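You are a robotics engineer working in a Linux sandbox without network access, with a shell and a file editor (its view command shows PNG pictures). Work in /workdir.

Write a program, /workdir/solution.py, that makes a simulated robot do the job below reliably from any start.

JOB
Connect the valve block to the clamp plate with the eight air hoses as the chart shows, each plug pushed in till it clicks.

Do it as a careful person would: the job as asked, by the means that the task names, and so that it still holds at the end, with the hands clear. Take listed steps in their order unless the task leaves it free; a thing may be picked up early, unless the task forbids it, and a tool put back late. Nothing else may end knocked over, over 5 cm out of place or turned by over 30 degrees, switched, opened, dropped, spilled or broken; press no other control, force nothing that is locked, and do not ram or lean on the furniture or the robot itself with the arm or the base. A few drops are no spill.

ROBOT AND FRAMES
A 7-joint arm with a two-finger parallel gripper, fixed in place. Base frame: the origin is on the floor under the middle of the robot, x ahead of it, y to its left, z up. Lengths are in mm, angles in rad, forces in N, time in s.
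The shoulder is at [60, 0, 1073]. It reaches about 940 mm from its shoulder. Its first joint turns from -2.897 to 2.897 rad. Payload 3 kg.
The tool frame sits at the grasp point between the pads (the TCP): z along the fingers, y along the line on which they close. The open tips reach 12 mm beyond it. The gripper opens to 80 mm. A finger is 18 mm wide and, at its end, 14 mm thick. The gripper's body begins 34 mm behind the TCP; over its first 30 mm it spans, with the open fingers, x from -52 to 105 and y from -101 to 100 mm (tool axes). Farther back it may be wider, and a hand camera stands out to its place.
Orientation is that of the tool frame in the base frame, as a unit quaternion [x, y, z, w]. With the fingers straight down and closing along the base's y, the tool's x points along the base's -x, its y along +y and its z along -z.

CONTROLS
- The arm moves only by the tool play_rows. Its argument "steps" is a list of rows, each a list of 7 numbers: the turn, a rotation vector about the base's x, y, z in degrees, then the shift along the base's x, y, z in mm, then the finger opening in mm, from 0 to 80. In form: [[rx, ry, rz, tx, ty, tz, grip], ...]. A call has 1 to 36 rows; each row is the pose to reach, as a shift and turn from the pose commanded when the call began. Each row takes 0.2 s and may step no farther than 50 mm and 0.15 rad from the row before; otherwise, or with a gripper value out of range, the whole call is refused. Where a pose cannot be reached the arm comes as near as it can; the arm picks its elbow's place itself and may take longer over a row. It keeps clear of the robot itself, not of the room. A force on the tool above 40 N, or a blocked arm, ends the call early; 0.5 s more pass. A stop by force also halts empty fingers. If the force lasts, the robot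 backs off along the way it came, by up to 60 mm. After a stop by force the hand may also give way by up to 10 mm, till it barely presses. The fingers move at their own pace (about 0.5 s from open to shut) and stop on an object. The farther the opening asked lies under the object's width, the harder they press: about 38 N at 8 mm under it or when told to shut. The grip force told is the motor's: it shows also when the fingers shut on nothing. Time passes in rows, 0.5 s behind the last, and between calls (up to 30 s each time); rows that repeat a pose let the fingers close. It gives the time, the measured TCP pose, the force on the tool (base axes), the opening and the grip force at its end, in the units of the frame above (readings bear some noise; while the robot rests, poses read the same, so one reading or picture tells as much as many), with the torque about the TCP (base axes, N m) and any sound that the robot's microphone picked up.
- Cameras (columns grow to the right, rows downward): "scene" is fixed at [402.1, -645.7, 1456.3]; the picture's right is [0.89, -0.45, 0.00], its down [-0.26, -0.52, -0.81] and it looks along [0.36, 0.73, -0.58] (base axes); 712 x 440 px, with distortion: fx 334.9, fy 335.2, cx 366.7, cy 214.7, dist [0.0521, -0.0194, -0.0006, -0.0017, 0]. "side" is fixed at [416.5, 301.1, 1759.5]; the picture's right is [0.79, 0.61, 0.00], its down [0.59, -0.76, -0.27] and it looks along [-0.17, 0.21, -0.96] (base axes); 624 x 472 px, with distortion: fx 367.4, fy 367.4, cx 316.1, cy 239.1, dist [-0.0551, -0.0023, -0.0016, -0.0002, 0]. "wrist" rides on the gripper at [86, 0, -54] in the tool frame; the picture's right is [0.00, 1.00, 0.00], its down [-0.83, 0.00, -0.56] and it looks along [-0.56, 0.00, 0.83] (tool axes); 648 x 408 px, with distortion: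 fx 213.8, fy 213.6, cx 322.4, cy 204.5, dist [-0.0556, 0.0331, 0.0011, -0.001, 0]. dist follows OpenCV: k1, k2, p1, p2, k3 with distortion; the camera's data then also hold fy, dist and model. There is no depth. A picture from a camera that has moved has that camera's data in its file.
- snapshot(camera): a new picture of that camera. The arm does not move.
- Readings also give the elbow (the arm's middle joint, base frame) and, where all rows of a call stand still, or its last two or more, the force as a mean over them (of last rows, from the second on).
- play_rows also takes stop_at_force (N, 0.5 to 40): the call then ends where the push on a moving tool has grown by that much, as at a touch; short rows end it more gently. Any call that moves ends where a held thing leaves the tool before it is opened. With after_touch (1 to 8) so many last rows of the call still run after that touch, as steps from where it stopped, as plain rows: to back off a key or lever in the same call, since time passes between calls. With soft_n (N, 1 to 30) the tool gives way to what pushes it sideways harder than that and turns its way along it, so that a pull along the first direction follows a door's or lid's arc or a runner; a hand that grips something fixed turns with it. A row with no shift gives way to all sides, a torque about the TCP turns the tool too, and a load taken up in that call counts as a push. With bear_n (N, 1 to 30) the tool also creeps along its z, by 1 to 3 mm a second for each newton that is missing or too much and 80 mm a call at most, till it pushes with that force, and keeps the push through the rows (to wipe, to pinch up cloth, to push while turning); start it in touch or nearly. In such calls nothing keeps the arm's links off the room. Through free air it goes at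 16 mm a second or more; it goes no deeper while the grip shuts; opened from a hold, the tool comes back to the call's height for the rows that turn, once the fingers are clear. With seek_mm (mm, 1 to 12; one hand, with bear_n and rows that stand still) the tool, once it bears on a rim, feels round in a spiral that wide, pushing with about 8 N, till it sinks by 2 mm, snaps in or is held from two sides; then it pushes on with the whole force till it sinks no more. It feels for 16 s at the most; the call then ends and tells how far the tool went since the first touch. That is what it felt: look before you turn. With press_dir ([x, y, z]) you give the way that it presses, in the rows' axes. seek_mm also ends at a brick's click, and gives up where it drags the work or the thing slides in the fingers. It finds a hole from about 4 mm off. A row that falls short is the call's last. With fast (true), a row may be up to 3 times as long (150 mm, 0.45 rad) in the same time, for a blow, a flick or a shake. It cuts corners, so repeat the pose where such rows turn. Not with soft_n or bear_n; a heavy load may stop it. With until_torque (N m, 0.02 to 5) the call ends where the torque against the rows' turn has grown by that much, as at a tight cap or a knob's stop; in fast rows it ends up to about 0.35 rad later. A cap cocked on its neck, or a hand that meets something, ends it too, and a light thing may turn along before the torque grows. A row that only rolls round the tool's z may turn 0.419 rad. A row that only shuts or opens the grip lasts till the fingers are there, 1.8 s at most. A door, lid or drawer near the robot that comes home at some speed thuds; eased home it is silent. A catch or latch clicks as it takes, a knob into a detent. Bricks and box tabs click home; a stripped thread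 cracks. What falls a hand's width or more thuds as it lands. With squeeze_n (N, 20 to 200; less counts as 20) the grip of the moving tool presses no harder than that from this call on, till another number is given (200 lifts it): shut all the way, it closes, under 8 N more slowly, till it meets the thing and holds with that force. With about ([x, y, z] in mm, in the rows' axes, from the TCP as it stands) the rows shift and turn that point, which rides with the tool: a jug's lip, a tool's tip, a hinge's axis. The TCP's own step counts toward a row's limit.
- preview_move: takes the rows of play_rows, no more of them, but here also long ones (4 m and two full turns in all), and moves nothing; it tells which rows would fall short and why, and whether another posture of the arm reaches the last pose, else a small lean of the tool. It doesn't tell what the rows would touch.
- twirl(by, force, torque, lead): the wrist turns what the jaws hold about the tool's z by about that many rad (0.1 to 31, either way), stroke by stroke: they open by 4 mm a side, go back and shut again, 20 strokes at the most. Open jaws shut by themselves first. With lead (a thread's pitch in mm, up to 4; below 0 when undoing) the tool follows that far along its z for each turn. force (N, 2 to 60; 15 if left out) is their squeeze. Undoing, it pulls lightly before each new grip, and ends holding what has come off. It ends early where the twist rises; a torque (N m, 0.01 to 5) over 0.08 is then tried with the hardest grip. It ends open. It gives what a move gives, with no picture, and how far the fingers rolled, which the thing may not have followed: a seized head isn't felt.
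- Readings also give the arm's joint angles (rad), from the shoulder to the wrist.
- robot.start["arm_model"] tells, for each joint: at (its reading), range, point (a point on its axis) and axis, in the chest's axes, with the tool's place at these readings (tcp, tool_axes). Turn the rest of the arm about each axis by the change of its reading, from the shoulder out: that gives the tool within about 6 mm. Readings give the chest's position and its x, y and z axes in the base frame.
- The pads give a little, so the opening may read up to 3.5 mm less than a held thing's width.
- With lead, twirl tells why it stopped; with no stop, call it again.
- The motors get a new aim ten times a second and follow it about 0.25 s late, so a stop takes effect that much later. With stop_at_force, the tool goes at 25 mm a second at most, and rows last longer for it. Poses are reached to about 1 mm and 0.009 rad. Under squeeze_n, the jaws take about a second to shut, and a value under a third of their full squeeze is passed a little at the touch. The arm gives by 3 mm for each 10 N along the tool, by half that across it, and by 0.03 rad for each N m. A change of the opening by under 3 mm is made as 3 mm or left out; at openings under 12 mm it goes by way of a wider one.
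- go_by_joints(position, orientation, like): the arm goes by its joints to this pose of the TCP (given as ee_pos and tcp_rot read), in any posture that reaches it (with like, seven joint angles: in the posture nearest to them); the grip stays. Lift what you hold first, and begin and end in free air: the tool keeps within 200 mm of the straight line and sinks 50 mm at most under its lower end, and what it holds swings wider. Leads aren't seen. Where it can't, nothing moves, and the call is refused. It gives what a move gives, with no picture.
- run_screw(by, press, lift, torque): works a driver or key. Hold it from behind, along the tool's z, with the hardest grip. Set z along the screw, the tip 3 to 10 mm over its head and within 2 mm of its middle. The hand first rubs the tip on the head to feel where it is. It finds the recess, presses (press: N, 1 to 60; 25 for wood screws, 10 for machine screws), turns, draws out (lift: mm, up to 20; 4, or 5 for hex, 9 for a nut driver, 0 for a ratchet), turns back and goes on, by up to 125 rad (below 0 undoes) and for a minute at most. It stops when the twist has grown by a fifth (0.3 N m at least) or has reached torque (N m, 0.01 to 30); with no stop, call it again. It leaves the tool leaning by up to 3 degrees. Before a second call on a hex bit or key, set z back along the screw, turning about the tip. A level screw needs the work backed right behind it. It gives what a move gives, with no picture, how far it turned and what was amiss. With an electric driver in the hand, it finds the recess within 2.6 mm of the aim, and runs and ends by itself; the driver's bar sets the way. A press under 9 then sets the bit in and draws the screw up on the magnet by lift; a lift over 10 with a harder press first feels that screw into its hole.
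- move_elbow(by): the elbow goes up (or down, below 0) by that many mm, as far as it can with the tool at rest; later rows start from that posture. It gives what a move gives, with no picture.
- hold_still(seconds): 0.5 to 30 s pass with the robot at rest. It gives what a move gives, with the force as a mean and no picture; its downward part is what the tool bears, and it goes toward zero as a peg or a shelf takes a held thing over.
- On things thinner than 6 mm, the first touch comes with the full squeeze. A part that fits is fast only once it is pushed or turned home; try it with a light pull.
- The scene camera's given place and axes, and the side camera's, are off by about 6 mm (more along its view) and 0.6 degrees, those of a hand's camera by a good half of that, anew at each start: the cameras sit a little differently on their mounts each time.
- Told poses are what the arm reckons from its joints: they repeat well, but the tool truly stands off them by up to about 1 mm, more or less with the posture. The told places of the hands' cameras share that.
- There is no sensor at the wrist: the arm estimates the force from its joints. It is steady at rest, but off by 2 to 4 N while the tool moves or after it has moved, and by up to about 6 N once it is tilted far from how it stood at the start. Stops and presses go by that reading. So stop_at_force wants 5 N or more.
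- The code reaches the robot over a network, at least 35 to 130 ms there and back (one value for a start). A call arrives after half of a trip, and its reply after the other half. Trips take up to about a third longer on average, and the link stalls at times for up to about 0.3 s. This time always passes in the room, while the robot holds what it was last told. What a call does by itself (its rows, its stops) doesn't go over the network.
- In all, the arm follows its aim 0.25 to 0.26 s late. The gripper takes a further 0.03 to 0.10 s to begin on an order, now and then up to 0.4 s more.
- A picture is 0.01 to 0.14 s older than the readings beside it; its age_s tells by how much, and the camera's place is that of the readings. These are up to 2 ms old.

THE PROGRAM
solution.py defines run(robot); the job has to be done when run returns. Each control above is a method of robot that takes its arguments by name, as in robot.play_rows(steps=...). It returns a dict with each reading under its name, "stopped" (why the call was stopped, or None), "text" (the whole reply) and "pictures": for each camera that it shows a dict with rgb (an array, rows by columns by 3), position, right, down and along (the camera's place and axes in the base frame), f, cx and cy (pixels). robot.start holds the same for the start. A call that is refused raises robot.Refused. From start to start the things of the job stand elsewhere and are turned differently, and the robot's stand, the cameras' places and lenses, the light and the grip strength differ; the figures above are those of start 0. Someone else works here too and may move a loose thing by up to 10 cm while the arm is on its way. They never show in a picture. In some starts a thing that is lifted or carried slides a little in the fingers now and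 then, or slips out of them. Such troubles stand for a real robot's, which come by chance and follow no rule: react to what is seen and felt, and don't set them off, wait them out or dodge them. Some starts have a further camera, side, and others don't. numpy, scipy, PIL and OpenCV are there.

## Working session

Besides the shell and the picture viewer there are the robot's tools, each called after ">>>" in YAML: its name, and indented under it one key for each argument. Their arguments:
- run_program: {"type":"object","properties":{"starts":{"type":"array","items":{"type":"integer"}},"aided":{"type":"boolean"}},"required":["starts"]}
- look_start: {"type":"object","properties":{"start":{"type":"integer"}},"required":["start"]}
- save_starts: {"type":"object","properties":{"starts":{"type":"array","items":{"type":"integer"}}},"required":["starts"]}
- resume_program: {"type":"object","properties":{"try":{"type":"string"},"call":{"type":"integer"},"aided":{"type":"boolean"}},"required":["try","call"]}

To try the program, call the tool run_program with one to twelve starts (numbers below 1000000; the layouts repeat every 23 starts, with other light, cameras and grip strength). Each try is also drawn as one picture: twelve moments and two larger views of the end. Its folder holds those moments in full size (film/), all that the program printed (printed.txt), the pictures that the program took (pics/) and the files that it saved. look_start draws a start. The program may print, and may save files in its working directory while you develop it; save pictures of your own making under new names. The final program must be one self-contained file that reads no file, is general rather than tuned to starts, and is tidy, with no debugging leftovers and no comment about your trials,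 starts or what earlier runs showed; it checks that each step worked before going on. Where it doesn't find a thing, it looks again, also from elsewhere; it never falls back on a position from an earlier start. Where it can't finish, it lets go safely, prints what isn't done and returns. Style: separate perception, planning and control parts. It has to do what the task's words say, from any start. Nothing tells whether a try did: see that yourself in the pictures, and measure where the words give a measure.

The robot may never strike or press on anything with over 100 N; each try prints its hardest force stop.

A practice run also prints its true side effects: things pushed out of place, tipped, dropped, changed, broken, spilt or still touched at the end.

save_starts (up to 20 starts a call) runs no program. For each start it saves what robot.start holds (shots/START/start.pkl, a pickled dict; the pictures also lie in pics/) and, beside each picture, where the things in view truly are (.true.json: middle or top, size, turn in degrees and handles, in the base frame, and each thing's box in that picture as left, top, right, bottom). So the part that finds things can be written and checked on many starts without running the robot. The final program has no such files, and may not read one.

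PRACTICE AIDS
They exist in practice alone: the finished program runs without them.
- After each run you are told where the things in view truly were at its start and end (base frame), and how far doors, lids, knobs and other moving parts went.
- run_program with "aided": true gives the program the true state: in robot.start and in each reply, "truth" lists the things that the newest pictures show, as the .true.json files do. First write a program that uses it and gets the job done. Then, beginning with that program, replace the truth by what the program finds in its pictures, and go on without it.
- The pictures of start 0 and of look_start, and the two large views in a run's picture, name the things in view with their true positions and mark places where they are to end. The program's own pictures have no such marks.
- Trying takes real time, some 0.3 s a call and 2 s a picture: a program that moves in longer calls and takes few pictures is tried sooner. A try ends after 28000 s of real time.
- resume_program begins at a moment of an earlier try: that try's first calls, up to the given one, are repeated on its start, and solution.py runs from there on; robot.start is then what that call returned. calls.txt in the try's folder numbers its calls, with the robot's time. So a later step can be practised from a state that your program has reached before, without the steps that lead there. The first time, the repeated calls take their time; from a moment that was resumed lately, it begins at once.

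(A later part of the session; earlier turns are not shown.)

```bash
cd /workdir; ls; wc -l src/*.py; cat src/55_plan.py
```

```text
ba0.py
built.py
cal.pkl
common.py
dev.py
e1.py
e2.py
e3.py
e4.py
e_a.py
e_b.py
e_c.py
e_d.py
e_e.py
e_f.py
ed.py
endmaps.py
exp_common.py
exp_head.py
exp_log.py
final_candidate.py
lg.py
maps.py
miss.py
mk.py
mkx.py
mont.py
pics
plugs.pkl
pv.py
runs
shots
sm.py
sm2.py
solution.py
src
src_v1
src_v2
src_v3
src_v4
start0
surv.pkl
sv
t_all.py
t_bias.py
t_blocks.py
t_chart.py
t_chart0.py
t_dims.py
t_dims2.py
t_fit.py
t_hold.py
t_hue.py
t_ins.py
t_model.py
t_off.py
t_ortho.py
t_pair.py
t_plan.py
t_plugs.py
t_ports.py
t_reach.py
t_stray.py
t_surv.py
t_surv2.py
t_surv3.py
t_task.py
t_ways.py
v
x1.py
   80 src/00_head.py
   73 src/10_view.py
  146 src/20_blocks.py
   64 src/30_chart.py
  225 src/40_plugs.py
  198 src/45_hoses.py
  160 src/50_hand.py
  274 src/55_plan.py
  123 src/60_arm.py
   55 src/70_setup.py
  425 src/80_job.py
 1823 total


# ======================================================================================
# Planning: grasps and the order of the work
# ======================================================================================

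WORK_AREA = (-60.0, 690.0, -285.0, -50.0)      # where a plug may be laid: x from, x to, y from, y to
NARROWEST_GAP = 11.5       # a finger rolls a neighbour aside to get into a gap this narrow
EASY_GAP = 16.0
SHALLOWEST_HOLD = 9.7      # a sleeve's axis may lie this far beyond the TCP
SETTLED_SPAN = 425.0       # the loose end of a hose comes to lie this far from its port
OVER_HOSES = 9.5           # finger tips at this height pass over hoses but still push a sleeve


@dataclass
class Grasp:
    """Where the open fingers go down, and the station on the plug or hose that they take.

    With a sidestep, they first stop over the hoses and push the plug to these offsets to its left.
    """
    target: np.ndarray
    pose: Pose
    opening: float
    station: float
    width: float
    cost: float
    sidestep: tuple = ()


@dataclass
class Pickup:
    """A plug to be lifted, how far to draw it out from under something first, and a clear place for it."""
    plug: Plug
    draw_back: float = 0.0
    rest: Plug = None
    may_snag: bool = False


def in_work_area(points, margin=0.0):
    x, y = np.moveaxis(np.asarray(points)[..., :2], -1, 0)
    return ((x > WORK_AREA[0] - margin) & (x < WORK_AREA[1] + margin)
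            & (y > WORK_AREA[2] - margin) & (y < WORK_AREA[3] + margin))


def runs_off(hose):
    """Whether a hose goes out of sight over a block or the table's edge."""
    return hose.stray and not in_work_area(hose.course[-1], 40.0)


def grasp_at(bench, place, yaw, radius, gaps, pitch, station):
    """The best grasp of a round thing at a given pitch, or None."""
    if min(gaps) < NARROWEST_GAP:
        return None
    play = np.clip((np.asarray(gaps) - FINGER_THICKNESS) / 2 - 0.3, -0.3, 12.0 - radius)
    opening = max(2 * radius + play.sum(), 12.0)
    grasps = []
    for roll in (0.0, 3.0, -3.0, 6.0, -6.0, 9.0, -9.0):
        pose = Pose(place, yaw, pitch, roll)
        upward = -pose.rotation.apply([0, 0, 1])
        depth = max((tip_drop(pose, opening) + 0.8 - place[2]) / upward[2], TIP_REACH - radius + 1.0)
        pose = pose.shifted(upward * depth + heading(yaw + 90) * (play[0] - play[1]) / 2)
        if depth < (SHALLOWEST_HOLD if radius > 5 else 10.5) and bench.allows(pose, opening):
            cost = abs(roll) + max(17.0 - min(gaps), 0.0) + 0.5 * bench.cramp(pose)
            grasps.append(Grasp(place, pose, opening, station, 2 * radius, cost))
            if not bench.cramp(pose):
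                break
    return min(grasps, key=lambda grasp: grasp.cost, default=None)


def sidestep_grasps(bench, around, pitch, station):
    """Grasps that first push the sleeve away from a hose beside it, or plough that hose aside."""
    plug, gaps = around.plug, around.gaps(station)
    wide = np.minimum(around.gaps(station, over_hoses=True), EASY_GAP)
    grasp = grasp_at(bench, plug.at(station), plug.yaw, SLEEVE_RADIUS, wide, pitch, station)
    if grasp is None or min(gaps) >= 13.0 or around.is_crossed(station - 10.0, station + 10.0):
        return []
    grasps = []
    for side, (ahead, behind) in ((1, gaps), (-1, gaps[::-1])):
        end = EASY_GAP + 2.0 - behind if behind < 13.0 else 0.0
        farthest = end if ahead - end >= EASY_GAP - 2.0 else end + EASY_GAP + 4.0
        way = heading(plug.yaw + 90) * side
        poses = [grasp.pose.shifted(way * farthest + [0, 0, 8.0]), grasp.pose.shifted(way * end)]
        if farthest and all(bench.allows(pose, grasp.opening) for pose in poses):
            cost = grasp.cost + 5.0 + 0.2 * farthest
            grasps.append(replace(grasp, cost=cost, sidestep=(side * farthest, side * end)))
    return grasps


def plan_grasp(bench, around, port):
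    """A grasp of the sleeve with which the plug can go straight into the port, or None."""
    plug = around.plug
    pitch = bench.lean_at(port)[0] + plug.pitch
    grasps = []
    for station, more in itertools.product((0.0, -4.0, 4.0, -7.0), (0.0, 6.0)):
        gaps = around.gaps(station)
        grasps.append(grasp_at(bench, plug.at(station), plug.yaw, SLEEVE_RADIUS, gaps, pitch + more, station))
        grasps += sidestep_grasps(bench, around, pitch + more, station)
    return min(filter(None, grasps), default=None,
               key=lambda grasp: grasp.cost + 0.4 * abs(grasp.station) + 0.5 * (grasp.pose.pitch - pitch))


def pinch_at(bench, around, station, over_hoses=False):
    """A grasp of the plug or its hose, good enough to move it, or None."""
    (place, yaw, radius), gaps = around.at(station), around.gaps(station, over_hoses)
    if station < TAIL_END:         # the height of a hose isn't well known, so reach far under it
        place = np.r_[place[:2], max(place[2] - 12.0, HOSE_RADIUS)]
    if over_hoses:
        gaps = np.minimum(gaps, EASY_GAP)
    for flip, pitch in ((0, 0.0), (0, 8.0), (180, 0.0), (180, -8.0)):
        grasp = grasp_at(bench, place, yaw + flip, radius, gaps[::-1] if flip else gaps, pitch, station)
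        if grasp:
            return replace(grasp, cost=grasp.cost + 0.02 * flip + 10.0 * over_hoses)
    return None


def plan_pinches(bench, around):
    """Up to three different grasps on the plug or the hose near it, the best first. One may be
    a shallow grasp of the sleeve, with the finger tips resting on the hoses beside it."""
    stretches = [(0.0, 8.0, 16.0, -8.0), *np.arange(-26.0, -170.0, -6.0).reshape(4, 6)]
    groups = [[pinch_at(bench, around, station) for station in stations] for stations in stretches]
    if not any(groups[0]):
        last_resort = not any(map(any, groups))
        groups[0] = [pinch_at(bench, around, station, over_hoses=True) for station in stretches[0]
                     if last_resort or not around.is_crossed(station - 10.0, station + 10.0)]

    def cost(grasp):
        return grasp.cost + 0.1 * abs(grasp.station)

    return sorted((min(filter(None, group), key=cost) for group in groups if any(group)), key=cost)[:3]


def easy_course(seated, side, rise):
    """The curve in which a hose from a port lies by itself, off to the left (-1) or right (1)."""
    lengths = np.arange(0.0, HOSE_LENGTH, 2.0)
    yaws = seated.yaw + 180.0 + side * (90.0 + rise) * (1 - np.exp(-lengths / 80.0))
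    return lengths, seated.at(TAIL_END) + 2.0 * np.cumsum([heading(yaw) for yaw in yaws], axis=0), yaws


def plan_hauls(bench, around):
    """Ways to swing a hose from a port into the open, where its other plug can't be got at.

    Each is a pinch far along the hose and the pose to which it is taken.
    """
    inside = in_work_area(around.points, 10.0) & (around.stations < -150.0)
    pinches = filter(None, (pinch_at(bench, around, station) for station in around.stations[inside][::3]))
    best = []
    for pinch in sorted(pinches, key=lambda grasp: grasp.cost + 0.1 * grasp.station):
        if all(abs(pinch.station - other.station) > 40.0 for other in best):
            best.append(pinch)
    side = 1 if around.points[-1, 0] > around.plug.place[0] else -1
    if not in_work_area(easy_course(around.plug, side, 0.0)[1][-1], 30.0):
        side = -side
    rises = (-8.0, 6.0) if around.points[-1, 1] > -170.0 else (8.0, -2.0)
    hauls = []
    for rise, pinch in itertools.product(rises, best[:2]):
        lengths, points, yaws = easy_course(around.plug, side, rise)
        there = np.abs(lengths + pinch.station - TAIL_END).argmin()
        swing = wrapped(yaws[there] + 180.0 - around.at(pinch.station)[1])
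        pose = Pose(points[there], pinch.pose.yaw + swing, pinch.pose.pitch)
        if bench.reaches(pose.at_height(15.0)):
            hauls.append((pinch, pose))
    return hauls


def plan_rest(bench, view, plug, hose, port):
    """A clear place near the plug from which it can be taken to its port."""
    own = cKDTree(np.vstack([hose.course[:, :2], plug.at(np.arange(TAIL_END, PIN_END, 3.0))[:, :2]]))
    grid = level_grid(np.arange(-120.0, 760.0, 2.0), np.arange(-330.0, 0.0, 2.0), 5.0)
    others = grid[clutter([view], grid)][:, :2]
    others = others[own.query(others)[0] > 8.0]
    others = others[np.linalg.norm(others - plug.at(4.0)[:2], axis=1) > 14.0]
    pitch = bench.lean_at(port)[0]
    rests = []
    for along, across in itertools.product(np.arange(-100.0, 101.0, 20.0), np.arange(-120.0, 121.0, 8.0)):
        place = np.r_[(plug.place + heading(plug.yaw) * along + heading(plug.yaw + 90) * across)[:2], SLEEVE_RADIUS]
        if not in_work_area(place) or bench.cramp(Pose(place, 0.0)):
            continue
        root = bench.seated_plug(hose.port).at(-55.0) if hose.port else hose.course_from(plug)[-1]
        if hose.port and np.linalg.norm(place - root) > max(430.0, np.linalg.norm(plug.place - root) - 5.0):
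            continue
        yaw = plug.yaw + 0.6 * wrapped(yaw_of(place - hose.course_from(plug)[30]) - plug.yaw)
        local = np.abs((others - place[:2]) @ np.array([heading(yaw), heading(yaw + 90)])[:, :2].T - [6.0, 0.0])
        crowd = np.clip(33.0 - local[:, 1], 0, 8) * np.clip(30.0 - local[:, 0], 0, 8) / 64.0
        rests.append((0.5 * min(crowd.sum(), 60.0) + 0.05 * crowd.sum() + 0.1 * np.hypot(along, across),
                      Plug(plug.colour, place, yaw)))
    for _, rest in sorted(rests, key=lambda rest: rest[0]):
        if np.linalg.norm(rest.place - plug.place) > 12.0 and all(
                grasp_at(bench, rest.place + [0, nearer, 0], rest.yaw, SLEEVE_RADIUS, (30, 30), pitch, 0.0)
                for nearer in (0.0, 6.0)):
            return rest
    return None


def plan_rake(bench, around):
    """Start and end of a stroke of the shut fingers that draws a plug away from the blocks."""
    strokes = []
    for station in np.arange(4.0, -190.0, -6.0):
        span = np.abs(around.stations - station) <= 14.0
        place = around.at(station)[0]
        behind = (around.points[span, 1] + around.radii[span]).max()
        for pitch in (12.0, 18.0):
            start = Pose([place[0], behind + 12.0, 0.0], 90.0, pitch)
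            start = start.at_height(tip_drop(start, 0.0) + 1.0)
            while start.place[1] > behind and not bench.allows(start, FINGER_FLARE):
                start = start.shifted([0, -1.0, 0])
            if bench.allows(start, FINGER_FLARE):
                squeeze = max(behind + 8.0 - start.place[1], 0.0)
                strokes.append((0.08 * abs(station) + 2.0 * squeeze, start, behind))
                break
    if not strokes:
        return None
    _, start, behind = min(strokes, key=lambda stroke: stroke[0])
    return start, start.shifted([0, behind + 8.0 - start.place[1] - max(around.plug.place[1] + 66.0, 25.0), 0])


def plan_nudge(bench, around):
    """Start and end of a stroke that parts a plug from another one close beside it, or None.

    The shut fingers lean so that their leading edge dips into the groove between the two.
    """
    plug, gaps = around.plug, around.gaps(0.0, over_hoses=True)
    if min(gaps) >= NARROWEST_GAP:
        return None
    left, side = heading(plug.yaw + 90), 1 if gaps[0] < gaps[1] else -1
    groove = plug.at(2.0) + left * side * (SLEEVE_RADIUS + max(min(gaps), 0.0) / 2) + [0, 0, 2.0]
    for way, lean in itertools.product((-side, side) if max(gaps) > 25.0 else (side, -side), (21.0, 15.0)):
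        start = Pose(groove + left * way, plug.yaw, 0.0, -way * lean)
        start = start.shifted(-start.rotation.apply([0, way * FINGER_THICKNESS, TIP_REACH]))
        end = start.shifted(left * way * 22.0)
        if bench.allows(start, 0.0) and bench.allows(end, 0.0) and in_work_area(end.place, 5.0):
            return start, end
    return None


def links_of(chart):
    """The pairs of ports to join, in the best order: wide, shallow loops go in first, so that
    the loops don't come to lie on the hoses that are still to be picked up."""
    links = [((0, 2 * valve + k), (1, 2 * clamp + k)) for valve, clamp in enumerate(chart) for k in (0, 1)]
    return sorted(links, key=lambda link: link[0][1] - link[1][1])


def upset(bench, hose, plug, port):
    """Rates what it does to the other end of a loose hose when this plug goes to a port."""
    far = hose.course_from(plug)[-1]
    spare = SETTLED_SPAN - np.linalg.norm((bench.seated_plug(port).at(-50.0) - far)[:2])
    if runs_off(hose):
        return 0.1 * spare
    pushed_to = far + unit(far - hose.course_from(plug)[-8]) * (max(spare, 0.0) + 20.0)
    return 0.06 * spare + 25.0 * (not in_work_area(pushed_to)) if spare > 0 else -0.02 * spare


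def choose_task(bench, links, hoses, trouble):
    """The hose, the plug and the port to work on next; trouble(hose, plug, port) rates a choice.

    A hose that is half connected comes first, then the one that lies nearest to the blocks.
    """
    tasks, seated = [], bench.seated
    nearest = max((hose.course[:, 1].mean() for hose in hoses if not hose.port), default=0.0)
    for hose in hoses:
        if hose.port:
            port = next(link[1 - link.index(hose.port)] for link in links if hose.port in link)
            tasks.append((trouble(hose, hose.plugs[0], port) + 120.0 * hose.doubt - 100.0, hose, hose.plugs[0], port))
            continue
        rank, link = next((rank, link) for rank, link in enumerate(links)
                          if port_colour(link[0][1]) == hose.colour and not seated & set(link))
        waiting = sum(not set(earlier) <= seated for earlier in links[:rank])
        for plug in hose.plugs:
            port = link[int(plug.place[0] > hose.course[:, 0].mean())]
            if runs_off(hose):
                port = min(link, key=partial(upset, bench, hose, plug))
            cost = (0.5 * (nearest - hose.course[:, 1].mean()) + 6.0 * waiting + upset(bench, hose, plug, port)
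                    + 40.0 * hose.doubt - 60.0 * runs_off(hose) + trouble(hose, plug, port))
            tasks.append((cost, hose, plug, port))
    return min(tasks, key=lambda task: task[0])[1:] if tasks else None
```

```bash
cd /workdir; cat src/80_job.py
```

```text
# ======================================================================================
# Control: handling plugs
# ======================================================================================

TRAVEL_HEIGHT = 95.0
CARRY_HEIGHT = 72.0
SHALLOWEST_PINCH = 11.8    # like SHALLOWEST_HOLD, for a plug that is only to be moved
RIM_GAP = 10.0             # a plug is this far from home when its pin meets the port's rim
SAG = 0.7                  # the tool tips forward by this angle as it pushes
# The pushes that bring a plug home: force, and the yaw and pitch by which it is swivelled meanwhile.
PUSHES = [(10, 0, 0), (17, 0, 0), (22, 0, 0), (25, 0, 0), (25, 0, 2.8), (25, 0, -2.8), (25, 2.5, 0), (25, -2.5, 0),
          (27, 0, 5.3), (27, 0, 0), (27, 0, -5.3), (31, 0, 0)]


@dataclass
class Hold:
    """How a plug sits in the fingers: its place in the tool frame, and the tool's pitch against it."""
    colour: str
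    place: np.ndarray
    pitch: float

    def plug(self, pose):
        axis = pose.rotation.apply(turn("y", self.pitch).apply([-1.0, 0.0, 0.0]))
        return Plug(self.colour, pose.place + pose.rotation.apply(self.place), yaw_of(axis),
                    float(np.degrees(np.arcsin(axis[2]))))

    def pose(self, plug, roll=0.0):
        pose = Pose(plug.place, plug.yaw, self.pitch + plug.pitch, roll)
        return pose.shifted(-pose.rotation.apply(self.place))


def hold_of(plug, pose):
    place = pose.rotation.inv().apply(plug.place - pose.place) * [1, 0, 1]
    axis = pose.rotation.inv().apply(plug.axis)
    return Hold(plug.colour, place, float(np.degrees(np.arctan2(axis[2], -axis[0]))))


class Hand:
    """Picks up, moves and plugs in. Each skill begins and ends with the hand in free air."""

    def __init__(self, arm, bench):
        self.arm, self.bench = arm, bench
        self.misses = []           # how far along the row each plug that clicked was from its port as seen

    def rise(self):
        pose = self.arm.pose
        if pose.place[2] < TRAVEL_HEIGHT - 5.0:
            upright = replace(pose, roll=0.0, pitch=min(pose.pitch, 12.0)).at_height(TRAVEL_HEIGHT)
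            away = pose.shifted(pose.rotation.apply([0, 0, -28.0 if pose.place[2] < 60.0 else -5.0]))
            self.arm.move(away, upright.shifted(np.r_[(away.place - pose.place)[:2] * 2, 0]), speed=130.0)

    def travel(self, pose, opening=None):
        """Goes to a pose by way of a height that clears everything on the bench."""
        for _ in range(3):
            self.rise()
            if self.arm.move(pose.at_height(max(pose.place[2], TRAVEL_HEIGHT)), pose, opening=opening):
                return

    def examine(self, guess, overview):
        """Looks at a plug from above and from behind; gives it and the view from above, or None."""
        self.travel(self.bench.view_from_above(guess), opening=50.0)
        above = self.arm.look()
        plug = find_again(guess, overview, above)
        if plug is None:
            return None
        plug = measure_plug(plug, above, self.arm.look(self.bench.second_view(plug, self.arm.pose)))
        return (plug, above) if plug.match > 0.55 else None

    def sidestep(self, pose, offsets):
        """Pushes the plug between the open fingers from side to side; gives the pose over it after that."""
        over = pose.at_height(tip_drop(pose, self.arm.opening) + OVER_HOSES)
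        if self.arm.move(over, speed=20.0, stop_at_force=8.0):
            self.arm.move(*(over.shifted(heading(pose.yaw + 90) * offset) for offset in offsets),
                          speed=25.0, stop_at_force=12.0)
            return pose.shifted(np.r_[(self.arm.pose.place - over.place)[:2], 0.0])
        return pose

    def lower(self, pose, short_by):
        """Lowers the fingers, if need be with a second shove past what they graze."""
        for _ in range(3):
            before = self.arm.pose.place[2]
            self.arm.move(pose, speed=20.0, stop_at_force=10.0)
            if self.arm.pose.place[2] < pose.place[2] + 1.5 or self.arm.pose.place[2] > before - 0.5:
                break
        return self.arm.pose.place[2] < pose.place[2] + short_by

    def take(self, grasp, plug):
        """Lowers the open fingers and shuts them; tells whether they hold what they should."""
        pose, upward = grasp.pose, -grasp.pose.rotation.apply([0, 0, 1])
        approach = [pose.shifted(upward * 55.0), pose.shifted(upward * 26.0)]
        if not self.arm.move(*approach, speed=130.0, opening=grasp.opening):
            self.rise()
            return False
        if grasp.station < TAIL_END:
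            offset = hose_offset(self.arm.look(), plug.colour, grasp.target, pose.yaw)
            pose, short_by = pose.shifted(heading(pose.yaw + 90) * offset), 5.5
            self.arm.move(pose.shifted(upward * 22.0))
        else:
            pose = self.sidestep(pose, grasp.sidestep) if grasp.sidestep else pose
            short_by = max(SHALLOWEST_PINCH - (pose.place - plug.place) @ upward, 1.5)
        if self.lower(pose, short_by):
            if grasp.width - 3.5 < self.arm.grip(0.0) < grasp.width + 2.0:
                return True
            self.arm.grip(grasp.opening)
        self.rise()
        return False

    def let_go(self, wide=True):
        """Opens and rises. Opened wide, the fingers can't take along a plug that its hose turns askew."""
        width = self.arm.reply["opening"]
        wide = wide and self.bench.is_free(self.arm.pose, width + 17.0)
        self.arm.grip(min(width + (17.0 if wide else 7.0), 80.0))
        self.rise()

    def lift(self, pickup):
        """The poses that lift the held end of a hose, easing it toward the hose."""
        pose, back = self.arm.pose, -heading(pickup.plug.yaw)
        drawn = pose.shifted(back * pickup.draw_back + [0, 0, 1.5 * bool(pickup.draw_back)])
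        if not self.bench.allows(drawn, self.arm.reply["opening"]):
            drawn = pose
        return [drawn, drawn.shifted([0, 0, 15.0]), drawn.shifted(back * 12.0).at_height(CARRY_HEIGHT - 12.0)]

    def lay_down(self, pose):
        self.arm.move(pose.shifted([0, 0, 22.0]), speed=100.0)
        self.arm.move(pose.shifted([0, 0, 1.0]), speed=20.0, stop_at_force=6.0)
        self.let_go()

    def drop_gently(self):
        """Sets down whatever is held near where the hand is."""
        pose = replace(self.arm.pose, roll=0.0)
        if self.arm.is_holding and self.bench.allows(pose.at_height(22.0), 22.0):
            self.arm.move(pose.at_height(min(pose.place[2], 22.0)), speed=25.0, stop_at_force=6.0)
        self.let_go()

    def carry(self, pickup, pose):
        """Lays what is held down at a pose; tells whether it got there."""
        opening = self.arm.reply["opening"] + 7.0
        pose = replace(pose, pitch=min(pose.pitch, 18.0))
        pose = pose.at_height(tip_drop(pose, opening) + 1.0)
        nearer = (pose.shifted([0, -back, 0]) for back in np.arange(0.0, 150.0, 3.0))
        pose = next((place for place in nearer if self.bench.is_free(place, opening)), pose)
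        arrived = self.arm.move(*self.lift(pickup), pose.at_height(60.0), speed=25.0, stop_at_force=15.0)
        if arrived:
            self.lay_down(pose)
        else:
            self.drop_gently()
        return arrived

    def put_aside(self, grasp, pickup):
        """Brings a plug that is held, or whose hose is held, to its resting place."""
        swing = wrapped(pickup.rest.yaw - pickup.plug.yaw)
        place = pickup.rest.place + turn("z", swing).apply(grasp.pose.place - pickup.plug.place)
        return self.carry(pickup, replace(grasp.pose, place=place, yaw=grasp.pose.yaw + swing))

    def shift(self, grasp, pickup):
        return self.take(grasp, pickup.plug) and self.put_aside(grasp, pickup)

    def haul(self, grasp, seated, pose):
        """Swings a hose from a port round; whether that has freed its end remains to be seen."""
        self.travel(grasp.pose.at_height(TRAVEL_HEIGHT), opening=grasp.opening)
        if self.take(grasp, seated):
            self.carry(Pickup(seated), pose)

    def stroke(self, start, end):
        """Draws whatever lies between the two poses along with the shut fingers, then backs off it."""
        upward = np.array([0.0, 0.0, 1.0]) if start.roll else -start.rotation.apply([0, 0, 1])
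        low = start.shifted([0, 0, 9.0])
        self.arm.move(low.shifted(upward * 62.0), low.shifted(upward * 32.0), speed=130.0, opening=0.0)
        self.arm.move(low, start, speed=25.0, stop_at_force=8.0)
        down = self.arm.pose.place
        if down[2] < low.place[2]:
            self.arm.move(end.at_height(down[2] + 0.3), speed=25.0, stop_at_force=15.0)
            back = self.arm.pose.shifted(0.5 * (down - self.arm.pose.place) + [0, 0, 3.0])
            self.arm.move(back, back.shifted([0, 0, 40.0]), speed=80.0)
        self.rise()

    def check_hold(self, hold):
        """Looks at the plug in the fingers; gives the hold as it is seen, or None if it is lost."""
        view, pose = self.arm.look(), self.arm.pose
        seen = fit_plug(hold.plug(pose), [view], (4.0, 2.0, 0.7, 2.0, 6.0), rounds=4)
        if seen.match < 0.45 or self.arm.reply["opening"] < 10.0:
            return None
        return hold_of(seen, pose) if hold.pitch < 11.0 else hold      # else it is seen too nearly end-on

    def plug_in(self, grasp, pickup, port):
        """Takes a plug to a port and pushes it home; tells whether it clicked."""
        plug = pickup.plug
        if not self.take(grasp, plug):
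            return False
        hold = hold_of(plug.shifted(np.r_[(self.arm.pose.place - grasp.pose.place)[:2], 0.0])
                       if grasp.sidestep else plug, self.arm.pose)
        if hold.place[2] > SHALLOWEST_HOLD and pickup.rest:
            self.put_aside(grasp, pickup)
            return False
        ahead = self.bench.seated_plug(port, short_by=40.0)
        over = hold.pose(ahead).at_height(CARRY_HEIGHT)
        lifted = self.lift(pickup)
        halfway = self.arm.unwound(lifted[-1]).between(self.arm.unwound(over), 0.5).at_height(CARRY_HEIGHT)
        care = dict(speed=25.0, stop_at_force=15.0) if pickup.may_snag else dict(speed=110.0)
        if not self.arm.move(*lifted, halfway, over, **care):
            self.drop_gently()
            return False
        for second_try in (False, True):
            seen = self.check_hold(hold)
            if seen is None:
                break
            if second_try or np.linalg.norm(seen.place - hold.place) > 4.0 or abs(seen.pitch - hold.pitch) > 7.0:
                hold = seen
            else:
                hold = replace(hold, place=(hold.place + seen.place) / 2)
            if self.insert(hold, port, 7.0 if second_try else 4.0):
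                self.let_go(wide=False)
                return True
            self.arm.move(self.arm.pose.shifted([0, -16.0, 0]), over, speed=40.0)
        pose = hold.pose(replace(ahead, place=np.r_[ahead.place[0], -95.0, SLEEVE_RADIUS]))
        self.lay_down(pose.at_height(max(pose.place[2], tip_drop(pose, 22.0))))
        return False

    def insert(self, hold, port, radius):
        """Finds the port with the pin, then pushes ever harder while giving way to all sides."""
        arm, seen, roll = self.arm, self.bench.seated_plug(port), self.bench.lean_at(port)[1]
        home = seen.shifted([np.median(self.misses or [0.0]), 0.0, 0.0])
        heard = len(arm.sounds)

        def short_of_home(gap, height=0.4):
            return hold.pose(home.shifted(-gap * home.axis + [0, 0, height]), roll)

        def gap():
            return (home.place - hold.plug(arm.pose).place) @ home.axis

        def clicked():
            return any("snap" in sound for sound in arm.sounds[heard:])

        arm.move(short_of_home(22.0, 18.0), speed=80.0)
        if not arm.move(short_of_home(19.0), short_of_home(15.0), speed=25.0, stop_at_force=12.0):
            return False
        unloaded = arm.force
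        arm.move(short_of_home(5.0), speed=10.0, stop_at_force=7.0)
        if gap() > RIM_GAP - 3.0:
            arm.move(short_of_home(gap() + 2.0), speed=25.0)
            arm.feel_for_hole(home.axis, radius)
        for force, yaw, pitch in PUSHES:
            if clicked() or not -4.0 < gap() < RIM_GAP - 1.0:
                break
            plug = hold.plug(arm.commanded).shifted(arm.shift_for(home.axis * force, unloaded))
            if not arm.move(hold.pose(plug.swivelled(home.yaw + yaw, SAG + pitch), roll), speed=8.0):
                break
        arm.move(arm.pose, speed=40.0)
        if clicked():
            self.misses.append((hold.plug(arm.pose).at(PIN_MIDDLE) - seen.at(PIN_MIDDLE))[0])
        return clicked()


# ======================================================================================
# The job: hose by hose
# ======================================================================================

OVERVIEW = camera_pose((280.0, -182.0, 320.0), 90.0, -15.0)
CLOSER_VIEWS = [camera_pose((x, -180.0, 260.0), 90.0, -14.0) for x in (70.0, 490.0)]
TABLE_GRID = level_grid(np.arange(-170.0, 760.0), np.arange(-345.0, -2.0), SLEEVE_RADIUS)
MOST_ROUNDS = 110
MOST_ROUNDS_IN_VAIN = 30


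class Job:
    """Keeps track of the ports and the hoses, and works till all are connected."""

    def __init__(self, arm, bench, chart):
        self.arm, self.bench, self.hand = arm, bench, Hand(arm, bench)
        self.links = links_of(chart)
        self.seated = bench.seated
        self.hoses = []
        self.setbacks = []         # the places of plugs with which something didn't work
        self.phantoms = []         # what looked like plugs from afar, but not from near, since the last click
        self.in_vain = []          # port and plug of the hose in each round since the last click

    def open_links(self):
        return [link for link in self.links if not set(link) <= self.seated]

    def inspect(self, ports):
        """Looks closely at ports, and strikes off those whose plug isn't home any more."""
        for (block, half), group in itertools.groupby(sorted(ports), key=lambda port: (port[0], port[1] // 4)):
            self.hand.travel(self.bench.view_of_port((block, 4 * half + 1.5)), opening=80.0)
            view = self.arm.look()
            self.seated -= {port for port in group if not looks_seated(self.bench.seated_plug(port), view)}

    def loose_plugs(self, view):
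        seated = [view.project(self.bench.seated_plug(port).place) for port in self.seated]
        return [plug for plug in find_plugs(view, TABLE_GRID)
                if plug.match > 0.5 and all(np.linalg.norm(view.project(plug.place) - pixel) > 9 for pixel in seated)
                and not (plug.weakness and any(plug.is_near(phantom, 12.0) for phantom in self.phantoms))]

    def sort_into_hoses(self, view, plugs):
        hoses = []
        for colour in (BLUE, YELLOW):
            links = [link for link in self.open_links() if port_colour(link[0][1]) == colour]
            anchors = {port: self.bench.seated_plug(port) for link in links for port in link if port in self.seated}
            candidates = sorted((plug for plug in plugs if plug.colour == colour), key=lambda plug: -plug.match)
            hoses += pair_plugs(view, candidates[:2 * len(links) + 2], anchors, len(links), self.hoses)
        return hoses

    def survey(self):
        """Looks over the table and finds the hoses; where a plug is missing, it looks again from elsewhere."""
        self.hand.travel(OVERVIEW, opening=80.0)
        self.arm.straighten()
        view = self.arm.look()
        self.inspect([port for port in self.seated if not looks_seated(self.bench.seated_plug(port), view)])
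        plugs = self.loose_plugs(view)
        hoses = self.sort_into_hoses(view, plugs)
        if len(hoses) < len(self.open_links()) or any(hose.stray for hose in hoses):
            for pose in CLOSER_VIEWS:
                self.hand.travel(pose)
                for new in self.loose_plugs(self.arm.look()):
                    same = [old for old in plugs if old.is_near(new, 14.0)]
                    if all(old.weakness > new.weakness + 0.02 for old in same):
                        plugs = [old for old in plugs if not any(old is other for other in same)] + [new]
            hoses = self.sort_into_hoses(view, plugs)
        self.hoses = hoses
        return view

    def surroundings(self, plug, guess, course, views):
        others = [other for hose in self.hoses for other in hose.plugs if other is not guess]
        return Surroundings(plug, course, views, others)

    def rounds_spent(self, hose, plug):
        """How many rounds this end of a hose has taken since the last click."""
        return sum(port == hose.port and (port is not None or np.linalg.norm(place - plug.place) < 15.0)
                   for port, place in self.in_vain)

    def trouble(self, view, hose, plug, port):
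        """How much more than a plain pick-up this choice is likely to take."""
        grasp = plan_grasp(self.bench, self.surroundings(plug, plug, hose.course_from(plug), [view]), port)
        return (0.5 * grasp.cost if grasp else 12.0) + 12.0 * self.rounds_spent(hose, plug) ** 2

    def step(self):
        """Does the next thing: plugs in one end of a hose, or lays it where it can be taken."""
        view = self.survey()
        task = choose_task(self.bench, self.links, self.hoses, lambda *choice: self.trouble(view, *choice))
        if task is None:
            self.in_vain += [(None, np.zeros(3))] * 10
            return
        hose, plug, port = task
        ways = self.ways(view, hose, plug, port)
        turn_of = sum(np.linalg.norm((place - plug.place)[:2]) < 15.0 for place in self.setbacks)
        if not (ways and ways[turn_of % len(ways)]()):
            self.setbacks.append(plug.place)
        if port in self.seated:
            self.in_vain.clear()
            self.phantoms.clear()
        else:
            self.in_vain += [(hose.port, plug.place)] * (1 if ways else 2)

    def hauls(self, view, hose):
        """The ways to draw in the far end of a hose, if it is in a port."""
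        if not hose.port:
            return []
        seated = self.bench.seated_plug(hose.port)
        around = self.surroundings(seated, None, Trace(seated, view).open_ended()[1], [view])
        return [partial(self.hand.haul, pinch, seated, pose) for pinch, pose in plan_hauls(self.bench, around)]

    def ways(self, view, hose, guess, port):
        """The ways to get on with a plug, in the order in which to try them."""
        if hose.stray and hose.port:
            return self.hauls(view, hose)
        seen = self.hand.examine(guess, view)
        if seen is None:
            self.phantoms.append(guess)
            return self.hauls(view, hose) if self.rounds_spent(hose, guess) > 2 else []
        plug, above = seen
        near = Trace(plug, above, steps=14).course(14, 0)
        around = self.surroundings(plug, guess, np.vstack([near, hose.course_from(guess)[15:]]), [above, view])
        draw_back = 16.0 if plug.at(PIN_END)[1] > -3.0 else 30.0 * around.is_crossed(-8.0, PIN_END)
        pickup = Pickup(plug, draw_back, plan_rest(self.bench, view, guess, hose, port), runs_off(hose))
        shifts = [partial(self.hand.shift, pinch, pickup) for pinch in plan_pinches(self.bench, around) if pickup.rest]
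        if hose.port and hose.doubt > 0.03 and shifts and not self.rounds_spent(hose, guess):
            return shifts          # once it lies elsewhere, it shows better whose plug this is
        grasp, nudge = plan_grasp(self.bench, around, port), plan_nudge(self.bench, around)
        rake = plan_rake(self.bench, around) if plug.place[1] > -60.0 else None
        return ([partial(self.connect, grasp, pickup, hose, port)] * 2 * bool(grasp)
                + [partial(self.hand.stroke, *stroke) for stroke in [rake] if stroke] + shifts[:1]
                + [partial(self.hand.stroke, *stroke) for stroke in [nudge] if stroke] + shifts[1:]
                + self.hauls(view, hose)[:1])

    def connect(self, grasp, pickup, hose, port):
        if not self.hand.plug_in(grasp, pickup, port):
            return False
        self.seated.add(port)
        hose.port = hose.port or port
        return True

    def work(self):
        """Goes on till a last close look shows all plugs home, or till nothing helps any more."""
        for _ in range(MOST_ROUNDS):
            if not self.open_links():
                self.inspect(self.seated)
            if not self.open_links() or len(self.in_vain) >= MOST_ROUNDS_IN_VAIN:
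                return
            try:
                self.step()
            except self.arm.robot.Refused:
                self.in_vain += [(None, np.zeros(3))] * 5
                self.hand.drop_gently()


def port_name(port):
    station = port[1] // 2
    return f"{('valve ' + '1234'[station], 'clamp ' + 'ABCD'[station])[port[0]]} {port_colour(port[1])}"


def run(robot):
    arm = Arm(robot)
    try:
        blocks = measure_blocks(arm, sight_blocks(arm))
        job = Job(arm, Bench(blocks, arm.shoulder), look_at_chart(arm))
    except (GiveUp, robot.Refused) as reason:
        print(f"No hose is connected: {reason}.")
        return
    job.work()
    job.hand.travel(OVERVIEW, opening=80.0)
    for valve, clamp in job.open_links():
        print(f"Not connected: {port_name(valve)} to {port_name(clamp)}.")
    if not job.open_links():
        print("All eight hoses are connected.")
```

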